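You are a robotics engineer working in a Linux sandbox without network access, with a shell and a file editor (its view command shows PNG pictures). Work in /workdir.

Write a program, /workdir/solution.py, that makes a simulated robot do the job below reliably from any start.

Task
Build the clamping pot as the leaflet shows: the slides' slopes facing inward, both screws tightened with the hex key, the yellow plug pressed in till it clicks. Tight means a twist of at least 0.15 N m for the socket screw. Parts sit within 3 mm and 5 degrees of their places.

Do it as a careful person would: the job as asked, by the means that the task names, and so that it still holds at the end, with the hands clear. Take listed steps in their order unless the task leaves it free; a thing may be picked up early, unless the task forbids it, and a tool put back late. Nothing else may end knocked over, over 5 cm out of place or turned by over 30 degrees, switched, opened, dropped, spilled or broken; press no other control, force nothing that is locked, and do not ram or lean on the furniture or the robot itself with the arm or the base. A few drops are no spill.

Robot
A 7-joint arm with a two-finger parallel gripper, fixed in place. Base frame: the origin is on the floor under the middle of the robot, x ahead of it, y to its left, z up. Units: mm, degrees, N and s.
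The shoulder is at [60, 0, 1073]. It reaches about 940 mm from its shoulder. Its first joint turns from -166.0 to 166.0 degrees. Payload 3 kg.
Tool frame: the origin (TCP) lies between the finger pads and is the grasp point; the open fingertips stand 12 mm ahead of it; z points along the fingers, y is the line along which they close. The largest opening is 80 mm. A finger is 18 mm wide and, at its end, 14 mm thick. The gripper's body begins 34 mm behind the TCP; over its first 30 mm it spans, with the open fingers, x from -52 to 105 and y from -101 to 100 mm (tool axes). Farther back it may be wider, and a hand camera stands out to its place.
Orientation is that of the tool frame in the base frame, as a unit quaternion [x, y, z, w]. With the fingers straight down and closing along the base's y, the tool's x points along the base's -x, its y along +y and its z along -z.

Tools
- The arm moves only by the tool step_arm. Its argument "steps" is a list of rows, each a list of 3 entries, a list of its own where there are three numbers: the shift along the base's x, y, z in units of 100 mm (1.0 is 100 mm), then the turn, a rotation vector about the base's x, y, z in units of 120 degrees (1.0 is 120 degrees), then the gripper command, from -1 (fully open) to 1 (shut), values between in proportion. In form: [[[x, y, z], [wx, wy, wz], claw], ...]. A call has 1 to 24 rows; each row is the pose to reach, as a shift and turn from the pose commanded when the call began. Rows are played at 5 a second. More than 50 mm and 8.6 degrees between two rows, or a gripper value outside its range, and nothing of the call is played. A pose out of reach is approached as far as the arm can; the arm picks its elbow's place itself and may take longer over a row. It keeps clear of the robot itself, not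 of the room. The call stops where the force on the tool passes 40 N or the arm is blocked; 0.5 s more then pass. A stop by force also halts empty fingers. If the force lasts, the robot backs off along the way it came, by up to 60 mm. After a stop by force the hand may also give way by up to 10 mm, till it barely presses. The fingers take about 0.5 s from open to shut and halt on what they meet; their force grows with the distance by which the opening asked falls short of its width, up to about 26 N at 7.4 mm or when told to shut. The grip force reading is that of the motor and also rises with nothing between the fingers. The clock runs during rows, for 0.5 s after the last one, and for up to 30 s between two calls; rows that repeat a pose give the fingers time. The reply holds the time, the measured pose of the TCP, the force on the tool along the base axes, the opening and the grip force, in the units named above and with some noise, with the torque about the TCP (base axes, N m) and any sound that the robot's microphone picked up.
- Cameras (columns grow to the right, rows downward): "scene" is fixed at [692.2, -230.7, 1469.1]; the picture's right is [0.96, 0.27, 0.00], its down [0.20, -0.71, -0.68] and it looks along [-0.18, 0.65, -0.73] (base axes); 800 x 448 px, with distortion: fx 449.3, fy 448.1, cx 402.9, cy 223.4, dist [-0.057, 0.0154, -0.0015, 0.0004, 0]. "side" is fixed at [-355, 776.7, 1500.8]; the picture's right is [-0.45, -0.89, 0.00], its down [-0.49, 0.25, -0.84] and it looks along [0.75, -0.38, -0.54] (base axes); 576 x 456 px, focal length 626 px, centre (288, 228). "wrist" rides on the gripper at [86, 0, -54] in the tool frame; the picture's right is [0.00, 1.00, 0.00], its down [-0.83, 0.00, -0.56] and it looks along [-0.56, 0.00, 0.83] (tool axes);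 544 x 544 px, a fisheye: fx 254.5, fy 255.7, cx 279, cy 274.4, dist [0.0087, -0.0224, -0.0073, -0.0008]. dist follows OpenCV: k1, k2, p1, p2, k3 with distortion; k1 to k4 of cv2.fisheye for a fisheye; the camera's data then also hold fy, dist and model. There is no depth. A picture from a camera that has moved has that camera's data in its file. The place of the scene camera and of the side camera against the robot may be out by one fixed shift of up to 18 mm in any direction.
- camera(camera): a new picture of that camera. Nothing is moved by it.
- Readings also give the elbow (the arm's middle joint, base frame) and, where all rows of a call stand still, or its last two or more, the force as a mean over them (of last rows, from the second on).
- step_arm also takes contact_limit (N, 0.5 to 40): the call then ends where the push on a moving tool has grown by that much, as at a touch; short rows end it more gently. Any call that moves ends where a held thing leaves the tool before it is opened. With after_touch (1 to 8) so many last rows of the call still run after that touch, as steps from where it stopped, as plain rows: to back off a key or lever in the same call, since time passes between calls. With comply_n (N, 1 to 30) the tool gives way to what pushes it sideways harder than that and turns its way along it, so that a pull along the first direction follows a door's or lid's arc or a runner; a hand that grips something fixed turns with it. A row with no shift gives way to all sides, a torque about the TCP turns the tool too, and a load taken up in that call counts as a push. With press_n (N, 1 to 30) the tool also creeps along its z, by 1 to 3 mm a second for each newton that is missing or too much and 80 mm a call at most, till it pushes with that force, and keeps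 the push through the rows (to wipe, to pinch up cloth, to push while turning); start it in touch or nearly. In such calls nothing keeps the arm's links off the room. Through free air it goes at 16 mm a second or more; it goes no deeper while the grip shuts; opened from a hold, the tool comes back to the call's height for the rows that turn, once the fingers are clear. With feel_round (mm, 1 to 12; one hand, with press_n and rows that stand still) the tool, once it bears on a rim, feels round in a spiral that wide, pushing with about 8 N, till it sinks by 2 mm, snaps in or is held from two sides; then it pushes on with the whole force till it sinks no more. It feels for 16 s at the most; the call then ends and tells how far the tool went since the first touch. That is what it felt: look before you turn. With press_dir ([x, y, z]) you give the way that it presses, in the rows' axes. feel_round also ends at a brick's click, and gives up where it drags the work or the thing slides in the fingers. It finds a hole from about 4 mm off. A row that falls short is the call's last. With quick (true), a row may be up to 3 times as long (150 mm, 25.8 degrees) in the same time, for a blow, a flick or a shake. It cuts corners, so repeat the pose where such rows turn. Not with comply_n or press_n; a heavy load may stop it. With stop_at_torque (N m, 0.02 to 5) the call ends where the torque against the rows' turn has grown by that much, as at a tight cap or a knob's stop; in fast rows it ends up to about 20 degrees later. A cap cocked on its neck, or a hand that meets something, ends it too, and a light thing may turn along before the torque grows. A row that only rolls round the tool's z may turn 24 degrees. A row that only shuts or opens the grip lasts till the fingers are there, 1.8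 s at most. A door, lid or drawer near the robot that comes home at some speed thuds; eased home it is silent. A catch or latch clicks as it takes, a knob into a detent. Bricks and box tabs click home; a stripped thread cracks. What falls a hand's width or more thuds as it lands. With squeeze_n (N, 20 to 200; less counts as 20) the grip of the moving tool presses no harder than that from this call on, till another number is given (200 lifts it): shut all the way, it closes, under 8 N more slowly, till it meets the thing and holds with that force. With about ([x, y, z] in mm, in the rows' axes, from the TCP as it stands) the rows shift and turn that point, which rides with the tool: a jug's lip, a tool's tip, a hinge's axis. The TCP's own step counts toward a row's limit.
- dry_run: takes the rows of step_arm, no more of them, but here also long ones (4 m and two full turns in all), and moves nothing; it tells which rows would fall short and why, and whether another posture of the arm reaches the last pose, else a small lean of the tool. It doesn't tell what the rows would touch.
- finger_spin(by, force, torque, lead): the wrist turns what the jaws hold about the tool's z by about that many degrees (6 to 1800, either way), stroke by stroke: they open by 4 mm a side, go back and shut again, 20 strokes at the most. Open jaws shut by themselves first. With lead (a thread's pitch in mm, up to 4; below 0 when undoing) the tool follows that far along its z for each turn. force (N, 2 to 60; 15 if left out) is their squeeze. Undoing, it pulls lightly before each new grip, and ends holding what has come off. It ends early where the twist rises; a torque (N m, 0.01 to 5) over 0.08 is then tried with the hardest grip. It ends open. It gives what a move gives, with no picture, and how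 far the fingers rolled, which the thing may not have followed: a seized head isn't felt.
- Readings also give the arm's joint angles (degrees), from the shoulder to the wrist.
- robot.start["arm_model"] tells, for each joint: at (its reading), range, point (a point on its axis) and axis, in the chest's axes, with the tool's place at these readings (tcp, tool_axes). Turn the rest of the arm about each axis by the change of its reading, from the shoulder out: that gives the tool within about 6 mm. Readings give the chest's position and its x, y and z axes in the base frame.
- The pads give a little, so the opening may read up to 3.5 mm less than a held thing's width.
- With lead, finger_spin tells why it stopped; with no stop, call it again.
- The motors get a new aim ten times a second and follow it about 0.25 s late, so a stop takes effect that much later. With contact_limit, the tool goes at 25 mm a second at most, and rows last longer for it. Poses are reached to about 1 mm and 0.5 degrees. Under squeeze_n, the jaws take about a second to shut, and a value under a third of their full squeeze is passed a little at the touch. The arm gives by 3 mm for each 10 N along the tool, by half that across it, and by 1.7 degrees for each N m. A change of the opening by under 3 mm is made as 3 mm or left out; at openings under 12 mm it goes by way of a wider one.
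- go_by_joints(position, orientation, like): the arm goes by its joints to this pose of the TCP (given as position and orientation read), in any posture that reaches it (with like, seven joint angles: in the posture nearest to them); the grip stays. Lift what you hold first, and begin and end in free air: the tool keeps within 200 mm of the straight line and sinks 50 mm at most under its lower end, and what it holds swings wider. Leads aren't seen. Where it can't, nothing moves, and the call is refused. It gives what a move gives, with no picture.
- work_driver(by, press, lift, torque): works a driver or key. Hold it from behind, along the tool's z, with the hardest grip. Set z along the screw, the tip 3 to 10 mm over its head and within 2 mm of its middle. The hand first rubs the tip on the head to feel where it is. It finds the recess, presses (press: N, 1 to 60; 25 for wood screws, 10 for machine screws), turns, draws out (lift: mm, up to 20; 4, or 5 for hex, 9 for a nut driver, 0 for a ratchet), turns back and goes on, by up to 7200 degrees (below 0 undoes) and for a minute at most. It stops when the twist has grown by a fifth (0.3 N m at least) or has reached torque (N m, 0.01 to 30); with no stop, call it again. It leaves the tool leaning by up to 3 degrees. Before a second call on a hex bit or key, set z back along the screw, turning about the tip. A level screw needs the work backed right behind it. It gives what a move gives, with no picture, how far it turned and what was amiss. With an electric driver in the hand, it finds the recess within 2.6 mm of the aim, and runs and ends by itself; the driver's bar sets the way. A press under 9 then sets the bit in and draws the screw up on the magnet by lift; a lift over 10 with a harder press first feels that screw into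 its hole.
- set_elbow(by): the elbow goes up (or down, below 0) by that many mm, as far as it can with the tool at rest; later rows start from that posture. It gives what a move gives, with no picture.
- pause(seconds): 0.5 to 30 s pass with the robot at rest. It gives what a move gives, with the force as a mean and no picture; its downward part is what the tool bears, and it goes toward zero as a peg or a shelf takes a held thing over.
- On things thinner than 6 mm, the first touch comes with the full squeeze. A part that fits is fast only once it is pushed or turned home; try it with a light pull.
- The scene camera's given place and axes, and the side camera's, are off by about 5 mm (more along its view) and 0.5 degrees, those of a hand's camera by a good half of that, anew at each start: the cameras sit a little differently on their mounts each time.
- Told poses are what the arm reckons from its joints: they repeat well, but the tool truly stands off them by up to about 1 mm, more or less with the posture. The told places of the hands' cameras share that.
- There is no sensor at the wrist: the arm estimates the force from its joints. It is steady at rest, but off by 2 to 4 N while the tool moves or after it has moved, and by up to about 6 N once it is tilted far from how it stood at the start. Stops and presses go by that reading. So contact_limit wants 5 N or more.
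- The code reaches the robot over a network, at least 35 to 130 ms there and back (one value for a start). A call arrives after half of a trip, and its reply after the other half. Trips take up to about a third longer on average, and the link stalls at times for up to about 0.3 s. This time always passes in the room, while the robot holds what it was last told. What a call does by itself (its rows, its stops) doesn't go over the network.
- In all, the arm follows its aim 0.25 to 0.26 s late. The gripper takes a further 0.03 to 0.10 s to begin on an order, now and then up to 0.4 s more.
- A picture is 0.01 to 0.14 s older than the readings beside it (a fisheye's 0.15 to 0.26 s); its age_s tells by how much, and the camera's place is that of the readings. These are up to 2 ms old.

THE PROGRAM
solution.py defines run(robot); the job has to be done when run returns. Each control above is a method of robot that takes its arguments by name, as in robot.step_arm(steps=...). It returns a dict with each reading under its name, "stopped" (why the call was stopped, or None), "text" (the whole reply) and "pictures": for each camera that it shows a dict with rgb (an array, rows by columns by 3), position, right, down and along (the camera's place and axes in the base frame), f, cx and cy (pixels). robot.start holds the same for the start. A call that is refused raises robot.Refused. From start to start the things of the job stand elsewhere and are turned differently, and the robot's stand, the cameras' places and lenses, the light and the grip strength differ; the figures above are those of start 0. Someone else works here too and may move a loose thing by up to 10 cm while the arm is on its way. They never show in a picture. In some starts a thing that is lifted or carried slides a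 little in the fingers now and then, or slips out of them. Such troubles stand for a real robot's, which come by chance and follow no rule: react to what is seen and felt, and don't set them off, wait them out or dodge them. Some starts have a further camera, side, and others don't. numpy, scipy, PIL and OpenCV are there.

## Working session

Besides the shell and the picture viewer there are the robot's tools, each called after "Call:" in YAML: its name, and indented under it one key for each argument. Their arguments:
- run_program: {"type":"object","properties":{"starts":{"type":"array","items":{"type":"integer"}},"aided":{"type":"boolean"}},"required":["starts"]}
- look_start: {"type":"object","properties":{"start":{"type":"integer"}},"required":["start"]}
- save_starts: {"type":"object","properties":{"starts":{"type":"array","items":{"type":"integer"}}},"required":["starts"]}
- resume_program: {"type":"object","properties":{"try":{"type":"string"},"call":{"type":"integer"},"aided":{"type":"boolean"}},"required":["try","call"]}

Start 0 reads:
t: 0.0
position: [205.2, 416.8, 1074.4]
orientation: [0.0, 1.0, 0.0, 0.0]
force: [0.0, 0.0, 0.0]
moment: [0.0, 0.0, 0.0]
gripper_width: 79.9
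gripper_force: 0.0
joint angles: [69.8, -18.4, 1.0, 137.9, 0.4, 60.5, 70.5]
elbow: [51.2, -19.1, 1399.0]
chest position: [0.0, -0.1, 1073.0]
chest axes: [[1.0, -0.0002, 0.0], [0.0002, 1.0, 0.0], [0.0, 0.0, 1.0]]
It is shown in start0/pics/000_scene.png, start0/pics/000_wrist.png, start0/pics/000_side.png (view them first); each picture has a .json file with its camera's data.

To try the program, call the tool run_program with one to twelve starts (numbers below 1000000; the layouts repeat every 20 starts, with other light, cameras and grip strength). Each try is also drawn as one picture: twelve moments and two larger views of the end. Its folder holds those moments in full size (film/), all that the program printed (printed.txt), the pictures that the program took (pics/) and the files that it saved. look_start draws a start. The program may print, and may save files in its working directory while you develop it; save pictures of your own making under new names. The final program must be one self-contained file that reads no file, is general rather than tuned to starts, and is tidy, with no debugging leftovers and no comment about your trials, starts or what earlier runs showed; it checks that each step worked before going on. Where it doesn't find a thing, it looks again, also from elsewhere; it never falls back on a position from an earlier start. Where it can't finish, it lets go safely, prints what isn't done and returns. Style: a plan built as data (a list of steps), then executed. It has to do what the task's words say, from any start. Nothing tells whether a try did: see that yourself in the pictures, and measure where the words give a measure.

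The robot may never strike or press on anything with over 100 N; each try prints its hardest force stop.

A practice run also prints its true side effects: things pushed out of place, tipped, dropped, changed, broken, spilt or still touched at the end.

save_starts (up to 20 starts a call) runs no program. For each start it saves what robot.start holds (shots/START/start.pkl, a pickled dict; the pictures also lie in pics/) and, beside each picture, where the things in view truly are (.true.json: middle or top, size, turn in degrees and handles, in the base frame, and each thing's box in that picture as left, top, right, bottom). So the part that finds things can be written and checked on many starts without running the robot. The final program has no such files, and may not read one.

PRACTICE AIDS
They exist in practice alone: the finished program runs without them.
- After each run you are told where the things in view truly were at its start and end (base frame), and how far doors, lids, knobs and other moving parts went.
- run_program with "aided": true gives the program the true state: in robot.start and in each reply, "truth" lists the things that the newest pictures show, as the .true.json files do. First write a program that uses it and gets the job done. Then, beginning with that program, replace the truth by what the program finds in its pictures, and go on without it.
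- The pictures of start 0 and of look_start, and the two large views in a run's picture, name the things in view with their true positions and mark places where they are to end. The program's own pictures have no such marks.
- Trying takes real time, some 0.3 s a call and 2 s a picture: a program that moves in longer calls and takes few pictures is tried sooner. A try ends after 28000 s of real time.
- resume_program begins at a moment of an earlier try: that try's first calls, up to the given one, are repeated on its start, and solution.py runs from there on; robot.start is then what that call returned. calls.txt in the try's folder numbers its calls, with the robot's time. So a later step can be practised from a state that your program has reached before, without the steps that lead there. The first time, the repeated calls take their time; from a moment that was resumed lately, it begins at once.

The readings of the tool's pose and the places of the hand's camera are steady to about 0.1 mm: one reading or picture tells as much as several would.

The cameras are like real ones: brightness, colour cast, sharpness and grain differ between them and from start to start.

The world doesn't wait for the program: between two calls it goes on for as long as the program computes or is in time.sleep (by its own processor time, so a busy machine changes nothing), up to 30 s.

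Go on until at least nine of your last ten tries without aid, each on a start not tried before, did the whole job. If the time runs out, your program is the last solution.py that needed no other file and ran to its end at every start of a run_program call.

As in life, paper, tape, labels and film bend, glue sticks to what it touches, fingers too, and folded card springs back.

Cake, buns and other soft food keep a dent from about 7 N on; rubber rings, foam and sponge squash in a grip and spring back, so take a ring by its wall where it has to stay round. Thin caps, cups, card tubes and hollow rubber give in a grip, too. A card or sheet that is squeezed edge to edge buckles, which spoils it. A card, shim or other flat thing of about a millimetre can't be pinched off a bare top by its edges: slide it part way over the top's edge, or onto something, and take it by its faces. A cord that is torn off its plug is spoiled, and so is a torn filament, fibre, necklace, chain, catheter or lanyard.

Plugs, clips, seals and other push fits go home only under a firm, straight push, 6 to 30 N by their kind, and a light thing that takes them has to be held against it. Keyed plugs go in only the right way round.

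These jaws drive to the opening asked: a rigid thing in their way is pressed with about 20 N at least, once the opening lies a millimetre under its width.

```bash
cd /workdir; ls -laR . | head -50; for f in start0/pics/*.json; do echo $f; cat $f; echo; done; nproc; free -g; python3 -c "import cv2, scipy, numpy; print(cv2.__version__, scipy.__version__, numpy.__version__)"; pip list 2>/dev/null
```

```text
.:
total 16
drwxr-xr-x  4 agent agent 4096 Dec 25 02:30 .
drwxr-xr-x 22 root  root  4096 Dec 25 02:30 ..
drwxr-xr-x  2 agent agent 4096 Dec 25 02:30 pics
drwxr-xr-x  3 agent agent 4096 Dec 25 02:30 start0

./pics:
total 8
drwxr-xr-x 2 agent agent 4096 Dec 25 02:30 .
drwxr-xr-x 4 agent agent 4096 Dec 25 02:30 ..

./start0:
total 12
drwxr-xr-x 3 agent agent 4096 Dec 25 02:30 .
drwxr-xr-x 4 agent agent 4096 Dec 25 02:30 ..
drwxr-xr-x 2 agent agent 4096 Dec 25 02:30 pics

./start0/pics:
total 1204
drwxr-xr-x 2 agent agent   4096 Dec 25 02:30 .
drwxr-xr-x 3 agent agent   4096 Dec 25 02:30 ..
-rw-r--r-- 1 agent agent    272 Jan  1  1970 000_scene.json
-rw-r--r-- 1 agent agent 459973 Jan  1  1970 000_scene.png
-rw-r--r-- 1 agent agent    198 Jan  1  1970 000_side.json
-rw-r--r-- 1 agent agent 367027 Jan  1  1970 000_side.png
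-rw-r--r-- 1 agent agent    271 Jan  1  1970 000_wrist.json
-rw-r--r-- 1 agent agent 379359 Jan  1  1970 000_wrist.png
start0/pics/000_scene.json
{"position": [692.2, -230.7, 1469.1], "right": [0.9621, 0.2726, 0.0], "down": [0.2002, -0.7066, -0.6787], "along": [-0.185, 0.653, -0.7344], "f": 449.3, "cx": 402.9, "cy": 223.4, "fy": 448.1, "dist": [-0.057, 0.0154, -0.0015, 0.0004, 0], "model": "radial", "age_s": 0.121}
start0/pics/000_side.json
{"position": [-355.0, 776.7, 1500.8], "right": [-0.4523, -0.8919, 0.0], "down": [-0.4855, 0.2462, -0.8388], "along": [0.7481, -0.3794, -0.5444], "f": 626.4, "cx": 288.0, "cy": 228.0, "age_s": 0.102}
start0/pics/000_wrist.json
{"position": [118.7, 417.7, 1128.5], "right": [0.0009, 1.0, 0.0011], "down": [0.8267, -0.0014, 0.5625], "along": [0.5625, 0.0005, -0.8267], "f": 254.5, "cx": 279.0, "cy": 274.4, "fy": 255.7, "dist": [0.0087, -0.0224, -0.0073, -0.0008], "model": "fisheye", "age_s": 0.189}
2
               total        used        free      shared  buff/cache   available
Mem:               3           0           3           0           0           3
Swap:              0           0           0
4.12.0 1.16.1 2.3.5
```

View /workdir/start0/pics/000_scene.png

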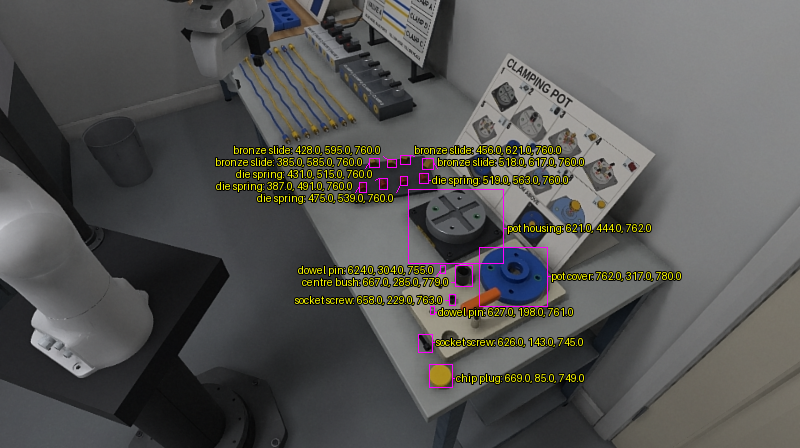

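View /workdir/start0/pics/000_wrist.png

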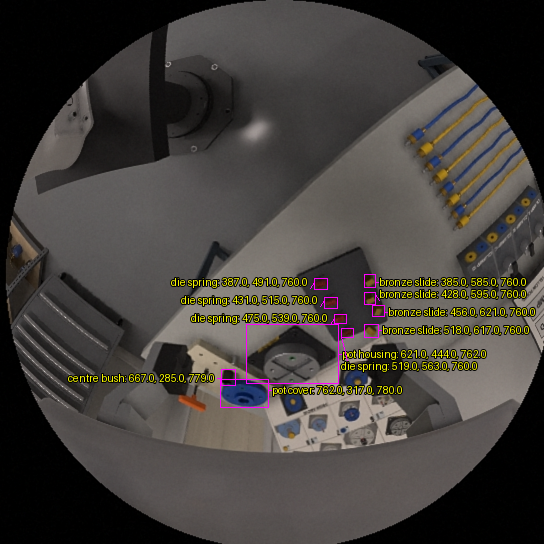

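View /workdir/start0/pics/000_side.png

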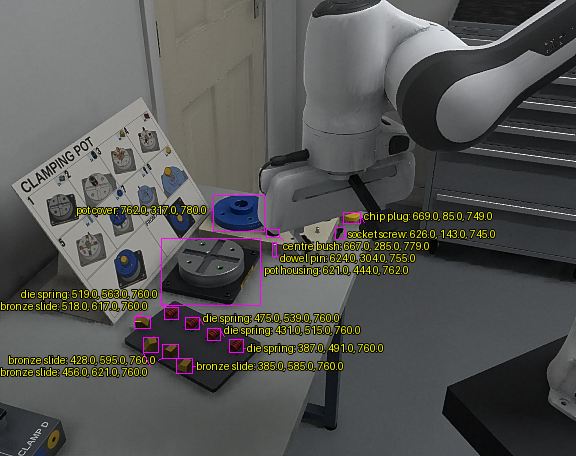

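Call:
save_starts:
  starts: [0,1,2,3,4,5,6,7,8,9,10,11,12,13,14,15,16,17,18,19]

```text
shots/0: start.pkl, pics/000_scene.true.json, pics/000_wrist.true.json, pics/000_side.true.json
shots/1: start.pkl, pics/000_scene.true.json, pics/000_wrist.true.json, pics/000_side.true.json
shots/2: start.pkl, pics/000_scene.true.json, pics/000_wrist.true.json, pics/000_side.true.json
shots/3: start.pkl, pics/000_scene.true.json, pics/000_wrist.true.json, pics/000_side.true.json
shots/4: start.pkl, pics/000_scene.true.json, pics/000_wrist.true.json, pics/000_side.true.json
shots/5: start.pkl, pics/000_scene.true.json, pics/000_wrist.true.json, pics/000_side.true.json
shots/6: start.pkl, pics/000_scene.true.json, pics/000_wrist.true.json, pics/000_side.true.json
shots/7: start.pkl, pics/000_scene.true.json, pics/000_wrist.true.json, pics/000_side.true.json
shots/8: start.pkl, pics/000_scene.true.json, pics/000_wrist.true.json, pics/000_side.true.json
shots/9: start.pkl, pics/000_scene.true.json, pics/000_wrist.true.json, pics/000_side.true.json
shots/10: start.pkl, pics/000_scene.true.json, pics/000_wrist.true.json, pics/000_side.true.json
shots/11: start.pkl, pics/000_scene.true.json, pics/000_wrist.true.json, pics/000_side.true.json
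shots/12: start.pkl, pics/000_scene.true.json, pics/000_wrist.true.json, pics/000_side.true.json
shots/13: start.pkl, pics/000_scene.true.json, pics/000_wrist.true.json, pics/000_side.true.json
shots/14: start.pkl, pics/000_scene.true.json, pics/000_wrist.true.json, pics/000_side.true.json
shots/15: start.pkl, pics/000_scene.true.json, pics/000_wrist.true.json, pics/000_side.true.json
shots/16: start.pkl, pics/000_scene.true.json, pics/000_wrist.true.json, pics/000_side.true.json
shots/17: start.pkl, pics/000_scene.true.json, pics/000_wrist.true.json, pics/000_side.true.json
shots/18: start.pkl, pics/000_scene.true.json, pics/000_wrist.true.json, pics/000_side.true.json
shots/19: start.pkl, pics/000_scene.true.json, pics/000_wrist.true.json, pics/000_side.true.json
```

```bash
cd /workdir; ls shots/0 shots/0/pics; cat shots/0/pics/000_scene.true.json; echo; python3 -c "
import pickle
d=pickle.load(open('shots/0/start.pkl','rb'))
for k,v in d.items():
    if k=='pictures':
        for c,p in v.items():
            print(c,{a:(b.shape if hasattr(b,'shape') else b) for a,b in p.items()})
    else: print(k,v)
"
```

```text
shots/0:
pics
start.pkl

shots/0/pics:
000_scene.json
000_scene.png
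000_scene.true.json
000_side.json
000_side.png
000_side.true.json
000_wrist.json
000_wrist.png
000_wrist.true.json
{"time_s": 0.0, "things": [{"name": "pot housing", "centre": [621.0, 444.0, 762.0], "size": [170.0, 150.0, 45.0], "yaw": -44.0, "tilt": 0, "foot_top_z": [740.0, 784.0], "box": [408, 189, 503, 263]}, {"name": "bronze slide", "centre": [428.0, 595.0, 760.0], "size": [22.0, 16.0, 16.0], "yaw": -149.0, "tilt": 0, "foot_top_z": [752.0, 768.0], "box": [387, 159, 396, 167]}, {"name": "die spring", "centre": [387.0, 491.0, 760.0], "size": [16.0, 16.0, 21.0], "yaw": 28.0, "tilt": 90, "foot_top_z": [752.0, 768.0], "box": [359, 182, 366, 192]}, {"name": "bronze slide", "centre": [385.0, 585.0, 760.0], "size": [22.0, 16.0, 16.0], "yaw": -141.0, "tilt": 0, "foot_top_z": [752.0, 768.0], "box": [369, 158, 379, 167]}, {"name": "die spring", "centre": [431.0, 515.0, 760.0], "size": [16.0, 16.0, 21.0], "yaw": 28.0, "tilt": 90, "foot_top_z": [752.0, 768.0], "box": [379, 178, 387, 189]}, {"name": "bronze slide", "centre": [456.0, 621.0, 760.0], "size": [22.0, 16.0, 16.0], "yaw": -96.0, "tilt": 0, "foot_top_z": [752.0, 768.0], "box": [400, 155, 410, 164]}, {"name": "die spring", "centre": [475.0, 539.0, 760.0], "size": [16.0, 16.0, 21.0], "yaw": 28.0, "tilt": 90, "foot_top_z": [752.0, 768.0], "box": [400, 176, 407, 185]}, {"name": "bronze slide", "centre": [518.0, 617.0, 760.0], "size": [22.0, 16.0, 16.0], "yaw": 63.0, "tilt": 0, "foot_top_z": [752.0, 768.0], "box": [422, 158, 433, 169]}, {"name": "die spring", "centre": [519.0, 563.0, 760.0], "size": [16.0, 16.0, 21.0], "yaw": 28.0, "tilt": 90, "foot_top_z": [752.0, 768.0], "box": [419, 173, 428, 183]}, {"name": "centre bush", "centre": [667.0, 285.0, 779.0], "size": [29.0, 29.0, 30.0], "yaw": -45.0, "tilt": 0, "foot_top_z": [764.0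, 794.0], "box": [455, 265, 472, 286]}, {"name": "pot cover", "centre": [762.0, 317.0, 780.0], "size": [130.0, 130.0, 32.0], "yaw": -45.0, "tilt": 0, "foot_top_z": [764.0, 796.0], "box": [479, 247, 547, 306]}, {"name": "dowel pin", "centre": [624.0, 304.0, 755.0], "size": [8.0, 8.0, 30.0], "yaw": 97.0, "tilt": 0, "foot_top_z": [740.0, 770.0], "box": [440, 265, 445, 273]}, {"name": "dowel pin", "centre": [627.0, 198.0, 761.0], "size": [8.0, 8.0, 30.0], "yaw": -45.0, "tilt": 0, "foot_top_z": [746.0, 776.0], "box": [430, 306, 434, 314]}, {"name": "socket screw", "centre": [626.0, 143.0, 745.0], "size": [13.0, 13.0, 33.0], "yaw": 132.0, "tilt": 82, "foot_top_z": [737.0, 754.0], "box": [418, 334, 432, 352]}, {"name": "socket screw", "centre": [658.0, 229.0, 763.0], "size": [13.0, 13.0, 33.0], "yaw": -45.0, "tilt": 0, "foot_top_z": [746.0, 779.0], "box": [449, 294, 455, 305]}, {"name": "chip plug", "centre": [669.0, 85.0, 749.0], "size": [38.0, 38.0, 19.0], "yaw": -130.0, "tilt": 0, "foot_top_z": [740.0, 759.0], "box": [429, 364, 452, 387]}]}
stopped None
text t: 0.0
position: [205.2, 416.8, 1074.4]
orientation: [0.0, 1.0, 0.0, 0.0]
force: [0.0, 0.0, 0.0]
moment: [0.0, 0.0, 0.0]
gripper_width: 79.9
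gripper_force: 0.0
joint angles: [69.8, -18.4, 1.0, 137.9, 0.4, 60.5, 70.5]
elbow: [51.2, -19.1, 1399.0]
chest position: [0.0, -0.1, 1073.0]
chest axes: [[1.0, -0.0002, 0.0], [0.0002, 1.0, 0.0], [0.0, 0.0, 1.0]]
t 0.0
position [205.2, 416.8, 1074.4]
orientation [0.0, 1.0, 0.0, 0.0]
force [0.0, 0.0, 0.0]
moment [0.0, 0.0, 0.0]
gripper_width 79.9
gripper_force 0.0
joint angles [69.8, -18.4, 1.0, 137.9, 0.4, 60.5, 70.5]
elbow [51.2, -19.1, 1399.0]
chest position [0.0, -0.1, 1073.0]
chest axes [[1.0, -0.0002, 0.0], [0.0002, 1.0, 0.0], [0.0, 0.0, 1.0]]
scene {'position': (3,), 'right': (3,), 'down': (3,), 'along': (3,), 'f': 449.3, 'cx': 402.9, 'cy': 223.4, 'fy': 448.1, 'dist': (5,), 'model': 'radial', 'age_s': 0.121, 'rgb': (448, 800, 3)}
wrist {'position': (3,), 'right': (3,), 'down': (3,), 'along': (3,), 'f': 254.5, 'cx': 279.0, 'cy': 274.4, 'fy': 255.7, 'dist': (4,), 'model': 'fisheye', 'age_s': 0.189, 'rgb': (544, 544, 3)}
side {'position': (3,), 'right': (3,), 'down': (3,), 'along': (3,), 'f': 626.4, 'cx': 288.0, 'cy': 228.0, 'age_s': 0.102, 'rgb': (456, 576, 3)}
arm_model {'at': [69.78, -18.36, 0.97, 137.91, 0.35, 60.46, 70.54], 'range': [[-164.0, 164.0], [-99.0, 99.0], [-164.0, 164.0], [6.0, 174.0], [-164.0, 164.0], [-33.0, 179.0], [-209.0, 119.0]], 'point': [[60.0, 0.0, 0.0], [60.0, 0.0, 0.0], [25.6, -93.4, 299.9], [51.3, -19.5, 325.9], [175.8, 334.0, 208.3], [175.8, 334.0, 208.3], [205.1, 417.0, 101.3]], 'axis': [[0.0, 0.0, 1.0], [-0.9384, 0.3457, 0.0], [-0.1089, -0.2956, 0.9491], [-0.9438, 0.3305, -0.0054], [0.29, 0.8202, -0.4931], [-0.9428, 0.3333, 0.0], [0.0, 0.0, -1.0]], 'slides': [False, False, False, False, False, False, False], 'tcp': [205.1, 417.0, 1.3], 'tool_axes': [[-1.0, 0.0002, 0.0], [0.0002, 1.0, 0.0], [0.0, 0.0, -1.0]]}
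```

```bash
cd /workdir; python3 -c "
import pickle,numpy as np,cv2
ims=[]
for s in range(20):
    d=pickle.load(open(f'shots/{s}/start.pkl','rb'))
    im=d['pictures']['scene']['rgb'][...,::-1].copy()
    print(s,im.shape,d['position'],d['orientation'],d['chest_position'] if 'chest_position' in d else '',d['pictures']['scene']['position'],d['pictures']['scene']['along'],list(d['pictures']), d['pictures']['wrist']['rgb'].shape)
    cv2.putText(im,str(s),(10,30),0,1,(0,255,0),2)
    ims.append(cv2.resize(im,(800,448)))
for k in range(0,20,6):
    g=ims[k:k+6]
    while len(g)<6: g.append(np.zeros_like(ims[0]))
    cv2.imwrite(f'pics/m{k}.png',np.vstack([np.hstack(g[i:i+2]) for i in (0,2,4)]))
"
```

```text
0 (448, 800, 3) [205.2, 416.8, 1074.4] [0.0, 1.0, 0.0, 0.0]  [ 692.2 -230.7 1469.1] [-0.185   0.653  -0.7344] ['scene', 'wrist', 'side'] (544, 544, 3)
1 (448, 800, 3) [512.0, -94.8, 993.7] [0.0, 1.0, 0.0, 0.0]  [ 825.2 -348.2 1345. ] [-0.3692  0.7408 -0.5612] ['scene', 'wrist', 'side'] (544, 544, 3)
2 (448, 800, 3) [419.9, 286.4, 1064.9] [0.001, 1.0, 0.0, 0.001]  [ 540.1 -353.9 1402.9] [-0.0721  0.7816 -0.6196] ['scene', 'wrist', 'side'] (544, 544, 3)
3 (448, 800, 3) [432.3, 329.5, 1012.8] [0.0, 1.0, 0.0, 0.0]  [-370.6  743.7 1674.1] [ 0.6989 -0.2356 -0.6753] ['scene', 'wrist', 'side'] (544, 544, 3)
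4 (448, 800, 3) [375.4, 415.3, 1070.5] [0.0, 1.0, 0.0, 0.0]  [ 515.5 -194.3 1437.2] [-0.0761  0.7413 -0.6668] ['scene', 'wrist', 'side'] (544, 544, 3)
5 (448, 800, 3) [357.1, 431.1, 1024.7] [0.0, 1.0, 0.0, 0.0]  [ 448.4 -281.8 1353.3] [-0.0892  0.8263 -0.556 ] ['scene', 'wrist', 'side'] (544, 544, 3)
6 (448, 800, 3) [517.0, 36.5, 1016.8] [0.0, 1.0, 0.0, -0.001]  [-132.7  497.3 1388.7] [ 0.7257 -0.2324 -0.6476] ['scene', 'wrist', 'side'] (544, 544, 3)
7 (448, 800, 3) [53.9, 426.0, 1038.7] [0.0, 1.0, 0.0, 0.0]  [ 561.4 -245.2 1342. ] [-0.1896  0.8052 -0.5619] ['scene', 'wrist', 'side'] (544, 544, 3)
8 (448, 800, 3) [271.3, 365.4, 1041.4] [0.0, 1.0, 0.0, 0.0]  [ 748.4  -24.  1566.8] [-0.2653  0.5351 -0.802 ] ['scene', 'wrist', 'side'] (544, 544, 3)
9 (448, 800, 3) [431.5, 222.6, 1049.1] [0.002, 1.0, 0.001, 0.0]  [-294.4  657.8 1745. ] [ 0.6    -0.2414 -0.7627] ['scene', 'wrist', 'side'] (544, 544, 3)
10 (448, 800, 3) [470.3, 257.0, 1009.7] [0.0, 1.0, 0.0, 0.0]  [ -36.7  574.1 1460.3] [ 0.6552 -0.2637 -0.7079] ['scene', 'wrist', 'side'] (544, 544, 3)
11 (448, 800, 3) [367.5, 140.1, 1039.6] [0.0, 1.0, 0.0, 0.0]  [-192.   632.  1421.3] [ 0.6546 -0.3351 -0.6777] ['scene', 'wrist', 'side'] (544, 544, 3)
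12 (448, 800, 3) [483.6, -91.6, 1065.5] [0.0, 1.0, 0.0, 0.0]  [-498.   665.  1508.5] [ 0.7987 -0.3039 -0.5193] ['scene', 'wrist', 'side'] (544, 544, 3)
13 (448, 800, 3) [443.8, 301.0, 1088.4] [0.0, 1.0, 0.0, -0.001]  [ 423.2 -274.4 1469.7] [-0.0777  0.7395 -0.6686] ['scene', 'wrist', 'side'] (544, 544, 3)
14 (448, 800, 3) [447.1, -63.9, 1079.0] [-0.001, 1.0, 0.0, 0.001]  [ -31.6  465.  1495.2] [ 0.6173 -0.266  -0.7404] ['scene', 'wrist', 'side'] (544, 544, 3)
15 (448, 800, 3) [43.6, 374.8, 1039.4] [0.001, 1.0, 0.0, 0.0]  [ -59.5  685.9 1561.3] [ 0.5332 -0.2835 -0.7971] ['scene', 'wrist', 'side'] (544, 544, 3)
16 (448, 800, 3) [495.9, 20.7, 1093.5] [0.0, 1.0, 0.0, -0.001]  [-189.6  505.6 1389.4] [ 0.7992 -0.1886 -0.5707] ['scene', 'wrist', 'side'] (544, 544, 3)
17 (448, 800, 3) [542.4, -5.7, 1029.8] [0.0, 1.0, 0.0, 0.0]  [ -28.2  375.5 1521.9] [ 0.6278 -0.0992 -0.772 ] ['scene', 'wrist', 'side'] (544, 544, 3)
18 (448, 800, 3) [203.4, 427.1, 1013.5] [0.0, 1.0, 0.0, 0.0]  [ 681.1 -239.2 1404.5] [-0.2119  0.738  -0.6407] ['scene', 'wrist', 'side'] (544, 544, 3)
19 (448, 800, 3) [529.4, 59.5, 1039.7] [0.001, 1.0, 0.0, 0.0]  [-508.6  686.3 1499.1] [ 0.8113 -0.2514 -0.5279] ['scene', 'wrist', 'side'] (544, 544, 3)
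```

View /workdir/pics/m0.png

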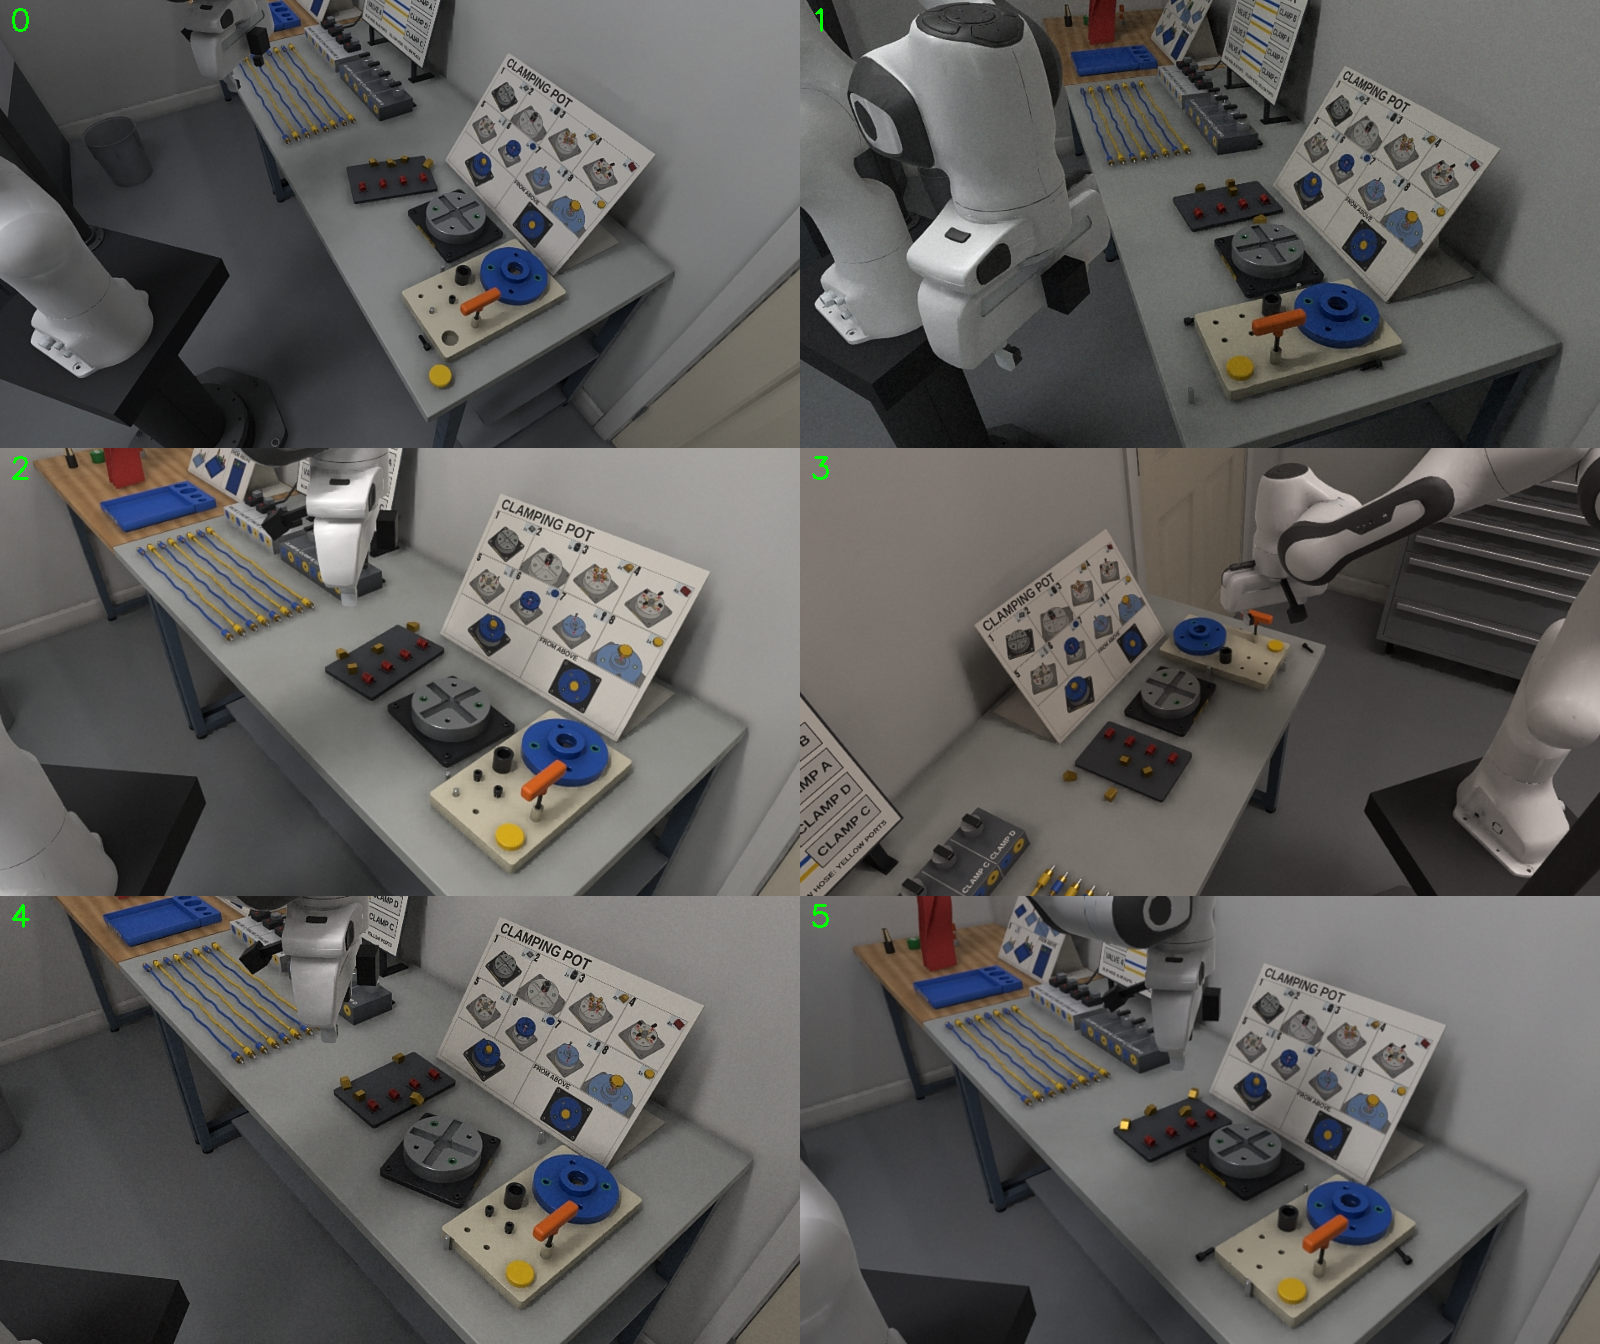

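View /workdir/pics/m6.png

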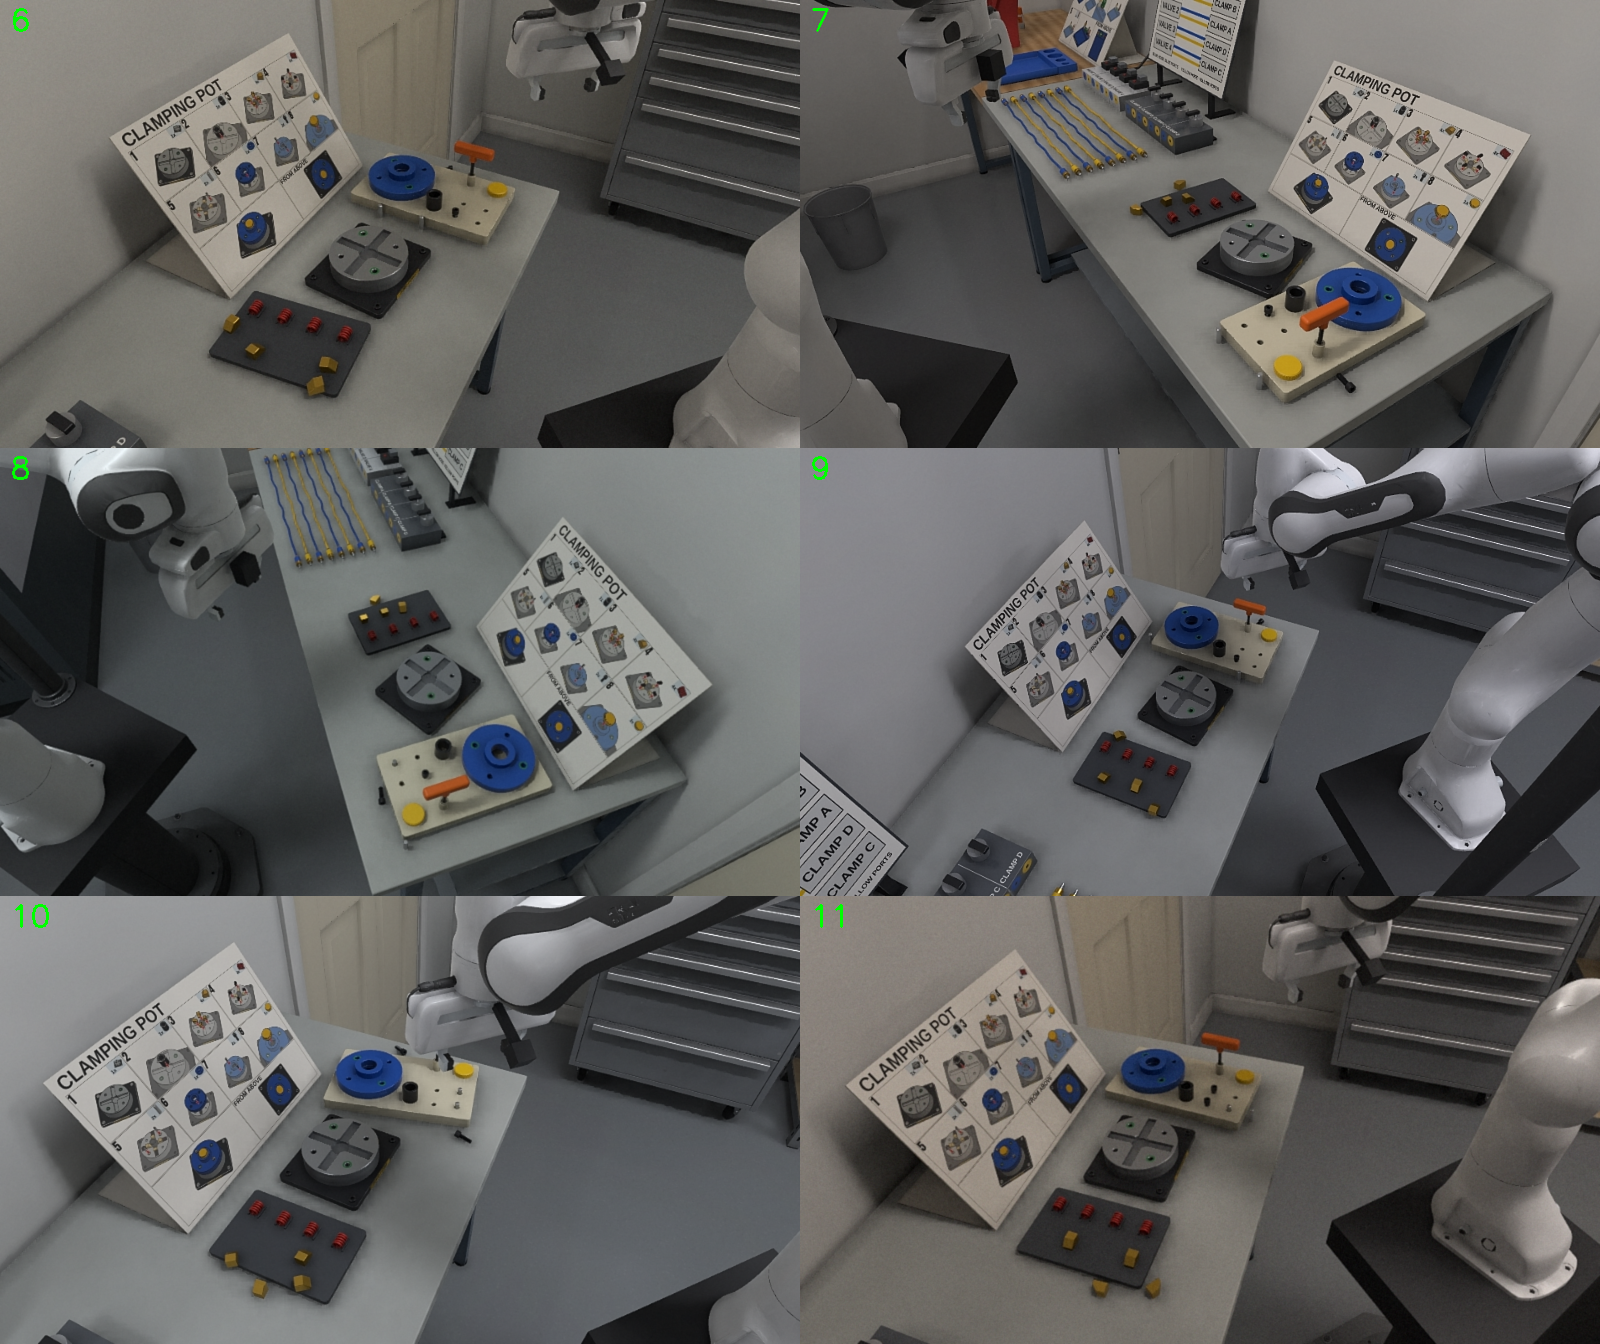

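```bash
cd /workdir; cat > truth.py <<'E'
import json,glob,numpy as np
def things(s):
    out=[]
    for f in sorted(glob.glob(f'/workdir/shots/{s}/pics/*.true.json')):
        for t in json.load(open(f))['things']:
            if not any(o['name']==t['name'] and o['centre']==t['centre'] for o in out): out.append(t)
    return out
if __name__=='__main__':
    for s in range(20):
        T=things(s)
        h=[t for t in T if t['name']=='pot housing'][0]
        a=np.radians(h['yaw']); R=np.array([[np.cos(a),np.sin(a)],[-np.sin(a),np.cos(a)]])
        print('==',s,h['centre'],h['yaw'],h['size'],len(T), 'r',int(np.hypot(h['centre'][0]-60,h['centre'][1])))
        for n in sorted({t['name'] for t in T}):
            if n=='pot housing': continue
            print('  ',n[-6:],*[(*(R@(np.array(t['centre'][:2])-h['centre'][:2])).round().astype(int).tolist(),int(t['centre'][2]-h['foot_top_z'][0]),int((t['yaw']-h['yaw']+180)%360-180),t['tilt']) for t in T if t['name']==n])
E
python3 truth.py | tr -d ' ' | head -100
```

```text
==0[621.0,444.0,762.0]-44.0[170.0,150.0,45.0]16r715
slide(-244,-25,20,-105,0)(-268,-63,20,-97,0)(-242,13,20,-52,0)(-194,53,20,107,0)
ebush(144,-82,39,-1,0)
pplug(284,-225,9,-86,0)
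spring(-201,-129,20,72,90)(-186,-81,20,72,90)(-171,-33,20,72,90)(-156,15,20,72,90)
elpin(99,-99,15,141,0)(175,-173,21,-1,0)
cover(190,7,40,-1,0)
screw(213,-213,5,176,82)(176,-129,23,-1,0)
==1[569.0,396.0,762.0]-44.0[170.0,150.0,45.0]16r644
slide(-269,34,20,0,0)(-286,-33,8,85,90)(-232,25,20,1,0)(-121,40,8,105,90)
ebush(146,-62,39,-1,0)
pplug(240,-153,26,-1,0)
spring(-172,-74,20,91,90)(-173,-24,20,91,90)(-175,26,20,91,90)(-175,75,20,91,90)
elpin(106,9,15,-173,0)(251,-230,15,-141,0)
cover(194,27,40,-1,0)
screw(104,-176,5,95,82)(282,38,5,-29,82)
==2[548.0,380.0,762.0]130.0[170.0,150.0,45.0]16r618
slide(229,-1,20,-173,0)(203,71,20,158,0)(253,63,20,88,0)(268,-114,8,-164,90)
ebush(-145,15,39,-174,0)
pplug(-249,95,26,-174,0)
spring(159,65,20,-78,90)(170,16,20,-78,90)(180,-32,20,-78,90)(191,-82,20,-78,90)
elpin(-148,106,21,-174,0)(-112,92,15,103,0)
cover(-181,-79,40,-174,0)
screw(-143,61,23,-174,0)(-183,58,23,-174,0)
==3[528.0,511.0,762.0]-45.0[170.0,150.0,45.0]16r692
slide(-277,-18,8,174,180)(-204,-57,20,-126,0)(-199,-5,20,-174,0)(-276,78,6,129,135)
ebush(158,-62,39,0,0)
pplug(253,-151,26,0,0)
spring(-155,-88,20,90,90)(-155,-37,20,90,90)(-155,12,20,90,90)(-156,62,20,90,90)
elpin(209,-192,15,-144,0)(114,-39,15,37,0)
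cover(204,28,40,0,0)
screw(309,-220,5,-116,82)(296,-28,5,25,82)
==4[518.0,492.0,762.0]67.0[170.0,150.0,45.0]16r672
slide(61,203,20,-112,0)(77,243,20,53,0)(201,197,20,-112,0)(103,102,20,92,0)
ebush(-48,-144,39,-112,0)
pplug(-168,-198,26,-112,0)
spring(47,164,20,-22,90)(94,145,20,-22,90)(140,127,20,-22,90)(186,108,20,-22,90)
elpin(121,-132,15,-112,0)(-159,-85,15,27,0)
cover(18,-219,40,-112,0)
screw(-89,-120,23,-112,0)(-104,-157,23,-112,0)
==5[453.0,540.0,762.0]-46.0[170.0,150.0,45.0]16r667
slide(-183,0,20,71,0)(-215,-122,20,132,0)(-230,-53,20,92,0)(-229,58,20,117,0)
ebush(182,-76,39,1,0)
pplug(279,-164,26,1,0)
spring(-139,-115,20,90,90)(-139,-65,20,90,90)(-140,-14,20,90,90)(-141,35,20,90,90)
elpin(231,-200,15,-54,0)(135,17,15,-99,0)
cover(227,15,40,1,0)
screw(138,-198,5,97,82)(323,32,5,94,82)
==6[496.0,366.0,762.0]-48.0[170.0,150.0,45.0]16r569
slide(-236,-66,20,-42,0)(-200,-62,20,114,0)(-232,44,20,177,0)(-214,107,20,1,0)
ebush(180,-27,39,3,0)
pplug(280,-112,26,3,0)
spring(-144,-51,20,100,90)(-154,-2,20,100,90)(-162,47,20,100,90)(-171,97,20,100,90)
elpin(128,58,15,83,0)(138,-25,15,76,0)
exkey(277,-58,59,93,0)
cover(220,65,40,3,0)
screw(175,-73,23,3,0)
==7[481.0,526.0,762.0]70.0[170.0,150.0,45.0]16r673
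slide(2,276,8,73,90)(83,204,20,156,0)(50,236,20,-112,0)(136,263,8,177,90)
ebush(-99,-121,39,-115,0)
pplug(-222,-169,26,-115,0)
spring(8,189,20,-26,90)(53,168,20,-26,90)(98,146,20,-26,90)(143,124,20,-26,90)
elpin(-208,-50,15,118,0)(-252,-143,15,13,0)
cover(-37,-200,40,-115,0)
screw(-139,-95,23,-115,0)(-181,-239,5,-7,82)
==8[543.0,525.0,762.0]74.0[170.0,150.0,45.0]16r713
slide(40,229,20,-115,0)(85,207,20,-115,0)(123,184,20,52,0)(107,258,8,-166,90)
ebush(-104,-122,39,-119,0)
pplug(-229,-161,26,-119,0)
spring(16,176,20,-25,90)(61,155,20,-25,90)(106,134,20,-25,90)(152,113,20,-25,90)
elpin(-180,-72,21,-119,0)(-273,-183,15,120,0)
cover(-47,-205,40,-119,0)
screw(-234,-90,5,113,82)(-161,-128,23,-119,0)
==9[426.0,405.0,762.0]-52.0[170.0,150.0,45.0]16r545
slide(-253,-82,20,-169,0)(-231,-25,20,8,0)(-245,42,20,-180,0)(-148,72,20,149,0)
ebush(156,4,39,7,0)
pplug(261,-73,26,7,0)
spring(-166,-67,20,97,90)(-172,-18,20,97,90)(-179,32,20,97,90)(-186,82,20,97,90)
elpin(124,-65,15,67,0)(124,176,15,92,0)
cover(189,99,40,7,0)
screw(155,-42,23,7,0)(305,-24,5,-133,82)
==10[581.0,436.0,762.0]-47.0[170.0,150.0,45.0]16r679
slide(-235,-71,20,127,0)(-198,-49,20,-179,0)(-246,45,20,-142,0)(-266,-17,11,-140,90)
ebush(176,-49,39,14,0)
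pplug(289,-114,26,14,0)
spring(-151,-85,20,91,90)(-154,-34,20,91,90)(-155,16,20,91,90)(-157,65,20,91,90)
elpin(190,-138,21,14,0)(229,-129,21,14,0)
cover(198,49,40,14,0)
screw(141,-171,5,-36,82)(325,44,5,-2,82)
==11[430.0,433.0,762.0]-45.0[170.0,150.0,45.0]16r569
slide(-208,-71,20,0,0)(-261,-42,8,-86,90)(-208,30,20,0,0)(-235,-118,8,147,90)
ebush(157,-30,39,-3,0)
pplug(247,-124,26,-3,0)
spring(-150,-71,20,90,90)(-150,-20,20,90,90)(-150,30,20,90,90)(-149,80,20,90,90)
elpin(146,-120,21,-3,0)(156,-161,15,32,0)
cover(206,58,40,-3,0)
screw(148,-75,23,-3,0)(189,-77,23,-3,0)
==12[529.0,391.0,762.0]-40.0[170.0,150.0,45.0]16r610
slide(-247,-23,20,-170,0)(-218,35,20,93,0)(-215,91,20,171,0)(-174,162,6,90,135)
ebush(169,-42,39,-5,0)
```

```bash
cd /workdir; python3 truth.py | tr -d ' ' | tail -n +98 | grep -v -e spring -e bush -e cover; grep -l "hex key" shots/*/pics/*.true.json | head -30; python3 -c "
from truth import *
for s in range(20):
  for t in things(s):
    if 'key' in t['name'] : print(s,t)
print({t['name'] for s in range(20) for t in things(s)})
"
```

```text
==12[529.0,391.0,762.0]-40.0[170.0,150.0,45.0]16r610
slide(-247,-23,20,-170,0)(-218,35,20,93,0)(-215,91,20,171,0)(-174,162,6,90,135)
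pplug(256,-140,26,-5,0)
elpin(113,-156,15,-33,0)(294,-154,15,-127,0)
screw(126,-58,5,-152,82)(198,-91,23,-5,0)
==13[384.0,447.0,762.0]51.0[170.0,150.0,45.0]16r552
slide(-21,213,20,110,0)(37,207,20,-42,0)(75,214,20,-95,0)(174,209,8,-127,90)
pplug(-131,-247,26,-96,0)
elpin(-76,-112,15,-106,0)(-125,-186,21,-96,0)
screw(-76,-151,23,-96,0)(21,-307,5,-122,82)
==14[575.0,348.0,762.0]69.0[170.0,150.0,45.0]16r621
slide(31,231,20,-116,0)(76,209,20,-116,0)(144,230,8,157,90)(108,257,8,155,90)
pplug(-253,-209,26,-108,0)
elpin(-221,-113,21,-108,0)(-234,-151,21,-108,0)
screw(-179,-126,23,-108,0)(-192,-165,23,-108,0)
==15[462.0,526.0,762.0]-57.0[170.0,150.0,45.0]16r662
slide(-184,-82,20,2,0)(-237,-48,20,-130,0)(-237,8,20,21,0)(-255,55,20,21,0)
pplug(279,-59,26,12,0)
elpin(146,-108,15,162,0)(194,-116,15,-115,0)
screw(170,-38,23,12,0)(309,44,5,54,82)
==16[597.0,448.0,762.0]57.0[170.0,150.0,45.0]16r699
slide(-5,251,20,-137,0)(26,224,20,-103,0)(75,212,20,-103,0)(140,231,20,11,0)
pplug(-252,-258,14,-24,24)
elpin(-111,-99,15,-147,0)(-213,-86,15,-3,0)
screw(-143,-131,23,-102,0)(-150,-170,23,-102,0)
==17[567.0,418.0,762.0]-57.0[170.0,150.0,45.0]16r657
slide(-237,32,20,-149,0)(-198,-108,20,164,0)(-219,-2,20,12,0)(-267,-58,11,10,90)
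pplug(278,-57,26,12,0)
elpin(232,-108,15,0,0)(270,-95,15,-70,0)
screw(169,-36,23,12,0)(310,-7,5,40,82)
==18[559.0,486.0,762.0]148.0[170.0,150.0,45.0]16r696
slide(226,60,20,-13,0)(235,-3,20,123,0)(238,-66,20,178,0)(214,-125,20,111,0)
pplug(-172,252,9,67,0)
elpin(-94,163,15,-17,0)(-100,109,15,102,0)
screw(-124,25,5,-174,82)(-314,42,5,159,82)
==19[485.0,411.0,762.0]-49.0[170.0,150.0,45.0]16r591
slide(-258,-10,8,-93,90)(-194,-18,20,-78,0)(-257,22,8,126,90)(-264,119,8,16,0)
pplug(269,-82,26,4,0)
elpin(121,14,15,-31,0)(126,-32,15,5,0)
screw(165,-45,23,4,0)(303,102,5,-108,82)
shots/6/pics/000_scene.true.json
shots/6/pics/000_side.true.json
shots/6/pics/000_wrist.true.json
6 {'name': 'orange hex key', 'centre': [638.0, 121.0, 799.0], 'size': [76.0, 18.0, 106.0], 'yaw': 45.0, 'tilt': 0, 'foot_top_z': [746.0, 852.0], 'box': [454, 141, 495, 176]}
{'pot housing', 'bronze slide', 'dowel pin', 'pot cover', 'orange hex key', 'socket screw', 'chip plug', 'centre bush', 'die spring'}
```

```bash
cd /workdir; python3 -c "
import pickle,numpy as np,cv2
d=pickle.load(open('shots/7/start.pkl','rb'))
im=d['pictures']['scene']['rgb'][...,::-1].copy()
src=np.float32([[533,60],[730,134],[628,301],[469,190]])
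dst=np.float32([[0,0],[1400,0],[1400,1000],[0,1000]])
cv2.imwrite('pics/leaf.png',cv2.warpPerspective(im,cv2.getPerspectiveTransform(src,dst),(1400,1000),flags=cv2.INTER_CUBIC))
"
```

```text
(no output)
```

View /workdir/pics/leaf.png

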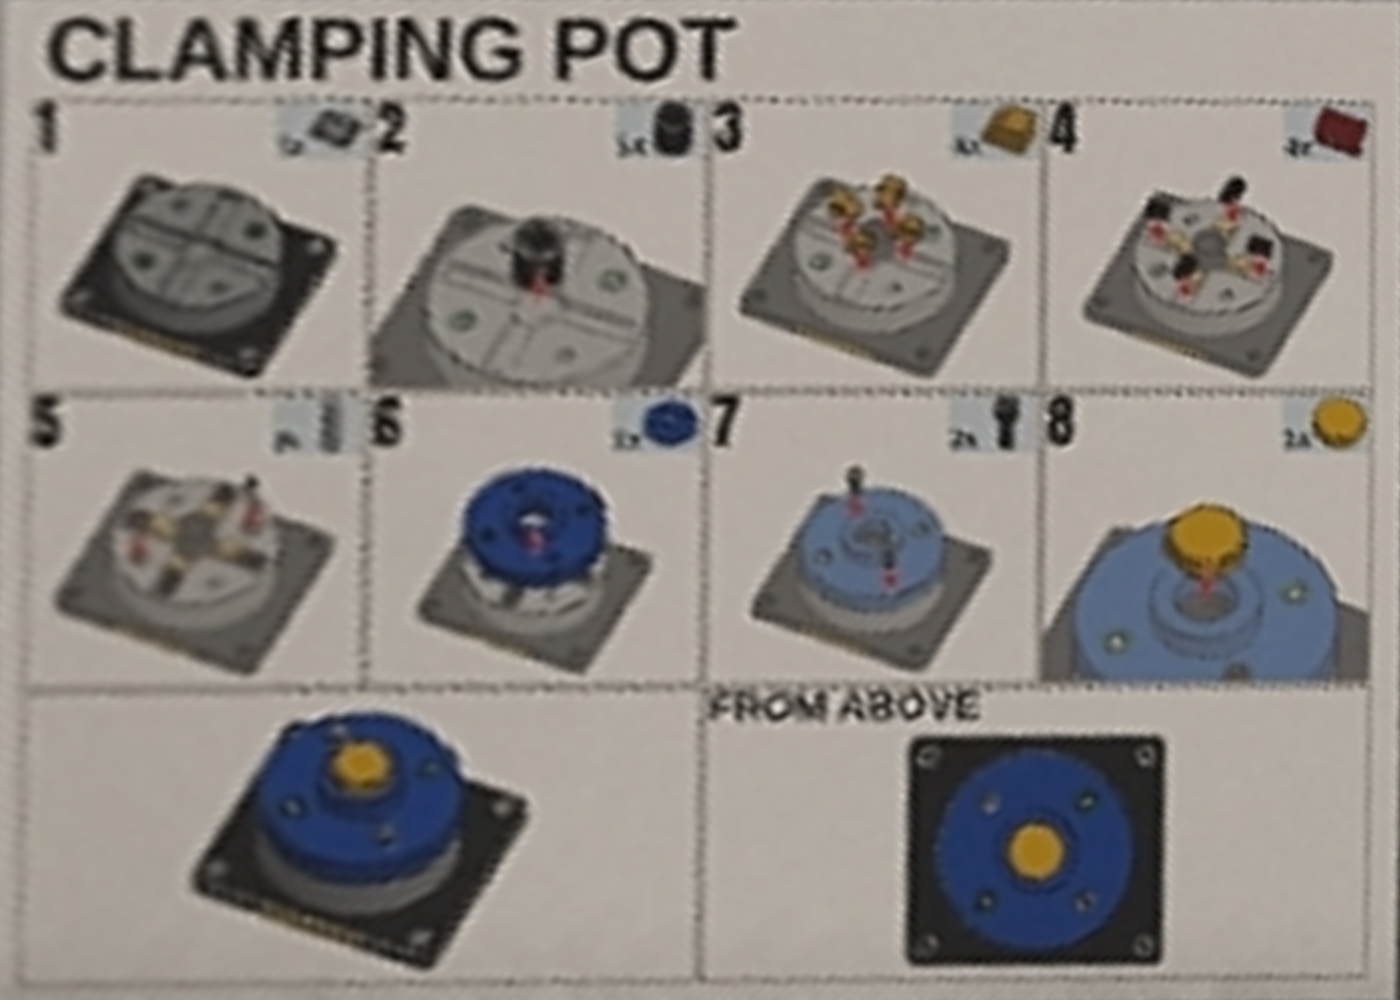

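Call:
look_start:
  start: 3

```text
t: 0.0
position: [432.3, 329.5, 1012.8]
orientation: [0.0, 1.0, 0.0, 0.0]
force: [0.0, 0.0, 0.0]
moment: [0.0, 0.0, 0.0]
gripper_width: 79.9
gripper_force: 0.2
joint angles: [41.2, -4.5, 0.3, 133.1, 0.0, 51.5, 41.5]
elbow: [103.1, 38.1, 1395.0]
chest position: [0.2, 0.0, 1073.1]
chest axes: [[1.0, -0.0002, 0.0], [0.0002, 1.0, 0.0], [0.0, 0.0, 1.0]]
pictures: runs/002_start3/pics/000_scene.png, runs/002_start3/pics/000_wrist.png, runs/002_start3/pics/000_side.png
```

View /workdir/runs/002_start3/pics/000_wrist.png

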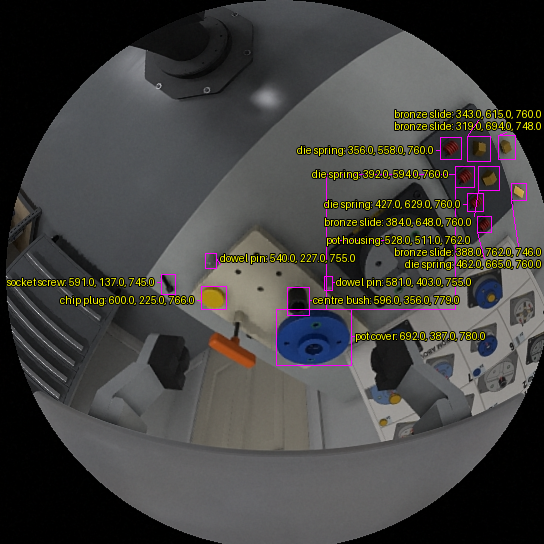

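```bash
cd /workdir; python3 -c "
import pickle,numpy as np,cv2
ims=[]
for s in range(12,20):
    d=pickle.load(open(f'shots/{s}/start.pkl','rb'))
    im=d['pictures']['scene']['rgb'][...,::-1].copy()
    cv2.putText(im,str(s),(10,30),0,1,(0,255,0),2)
    ims.append(cv2.resize(im,(800,448)))
cv2.imwrite(f'pics/m12.png',np.vstack([np.hstack(ims[i:i+2]) for i in (0,2,4,6)]))
"
```

```text
(no output)
```

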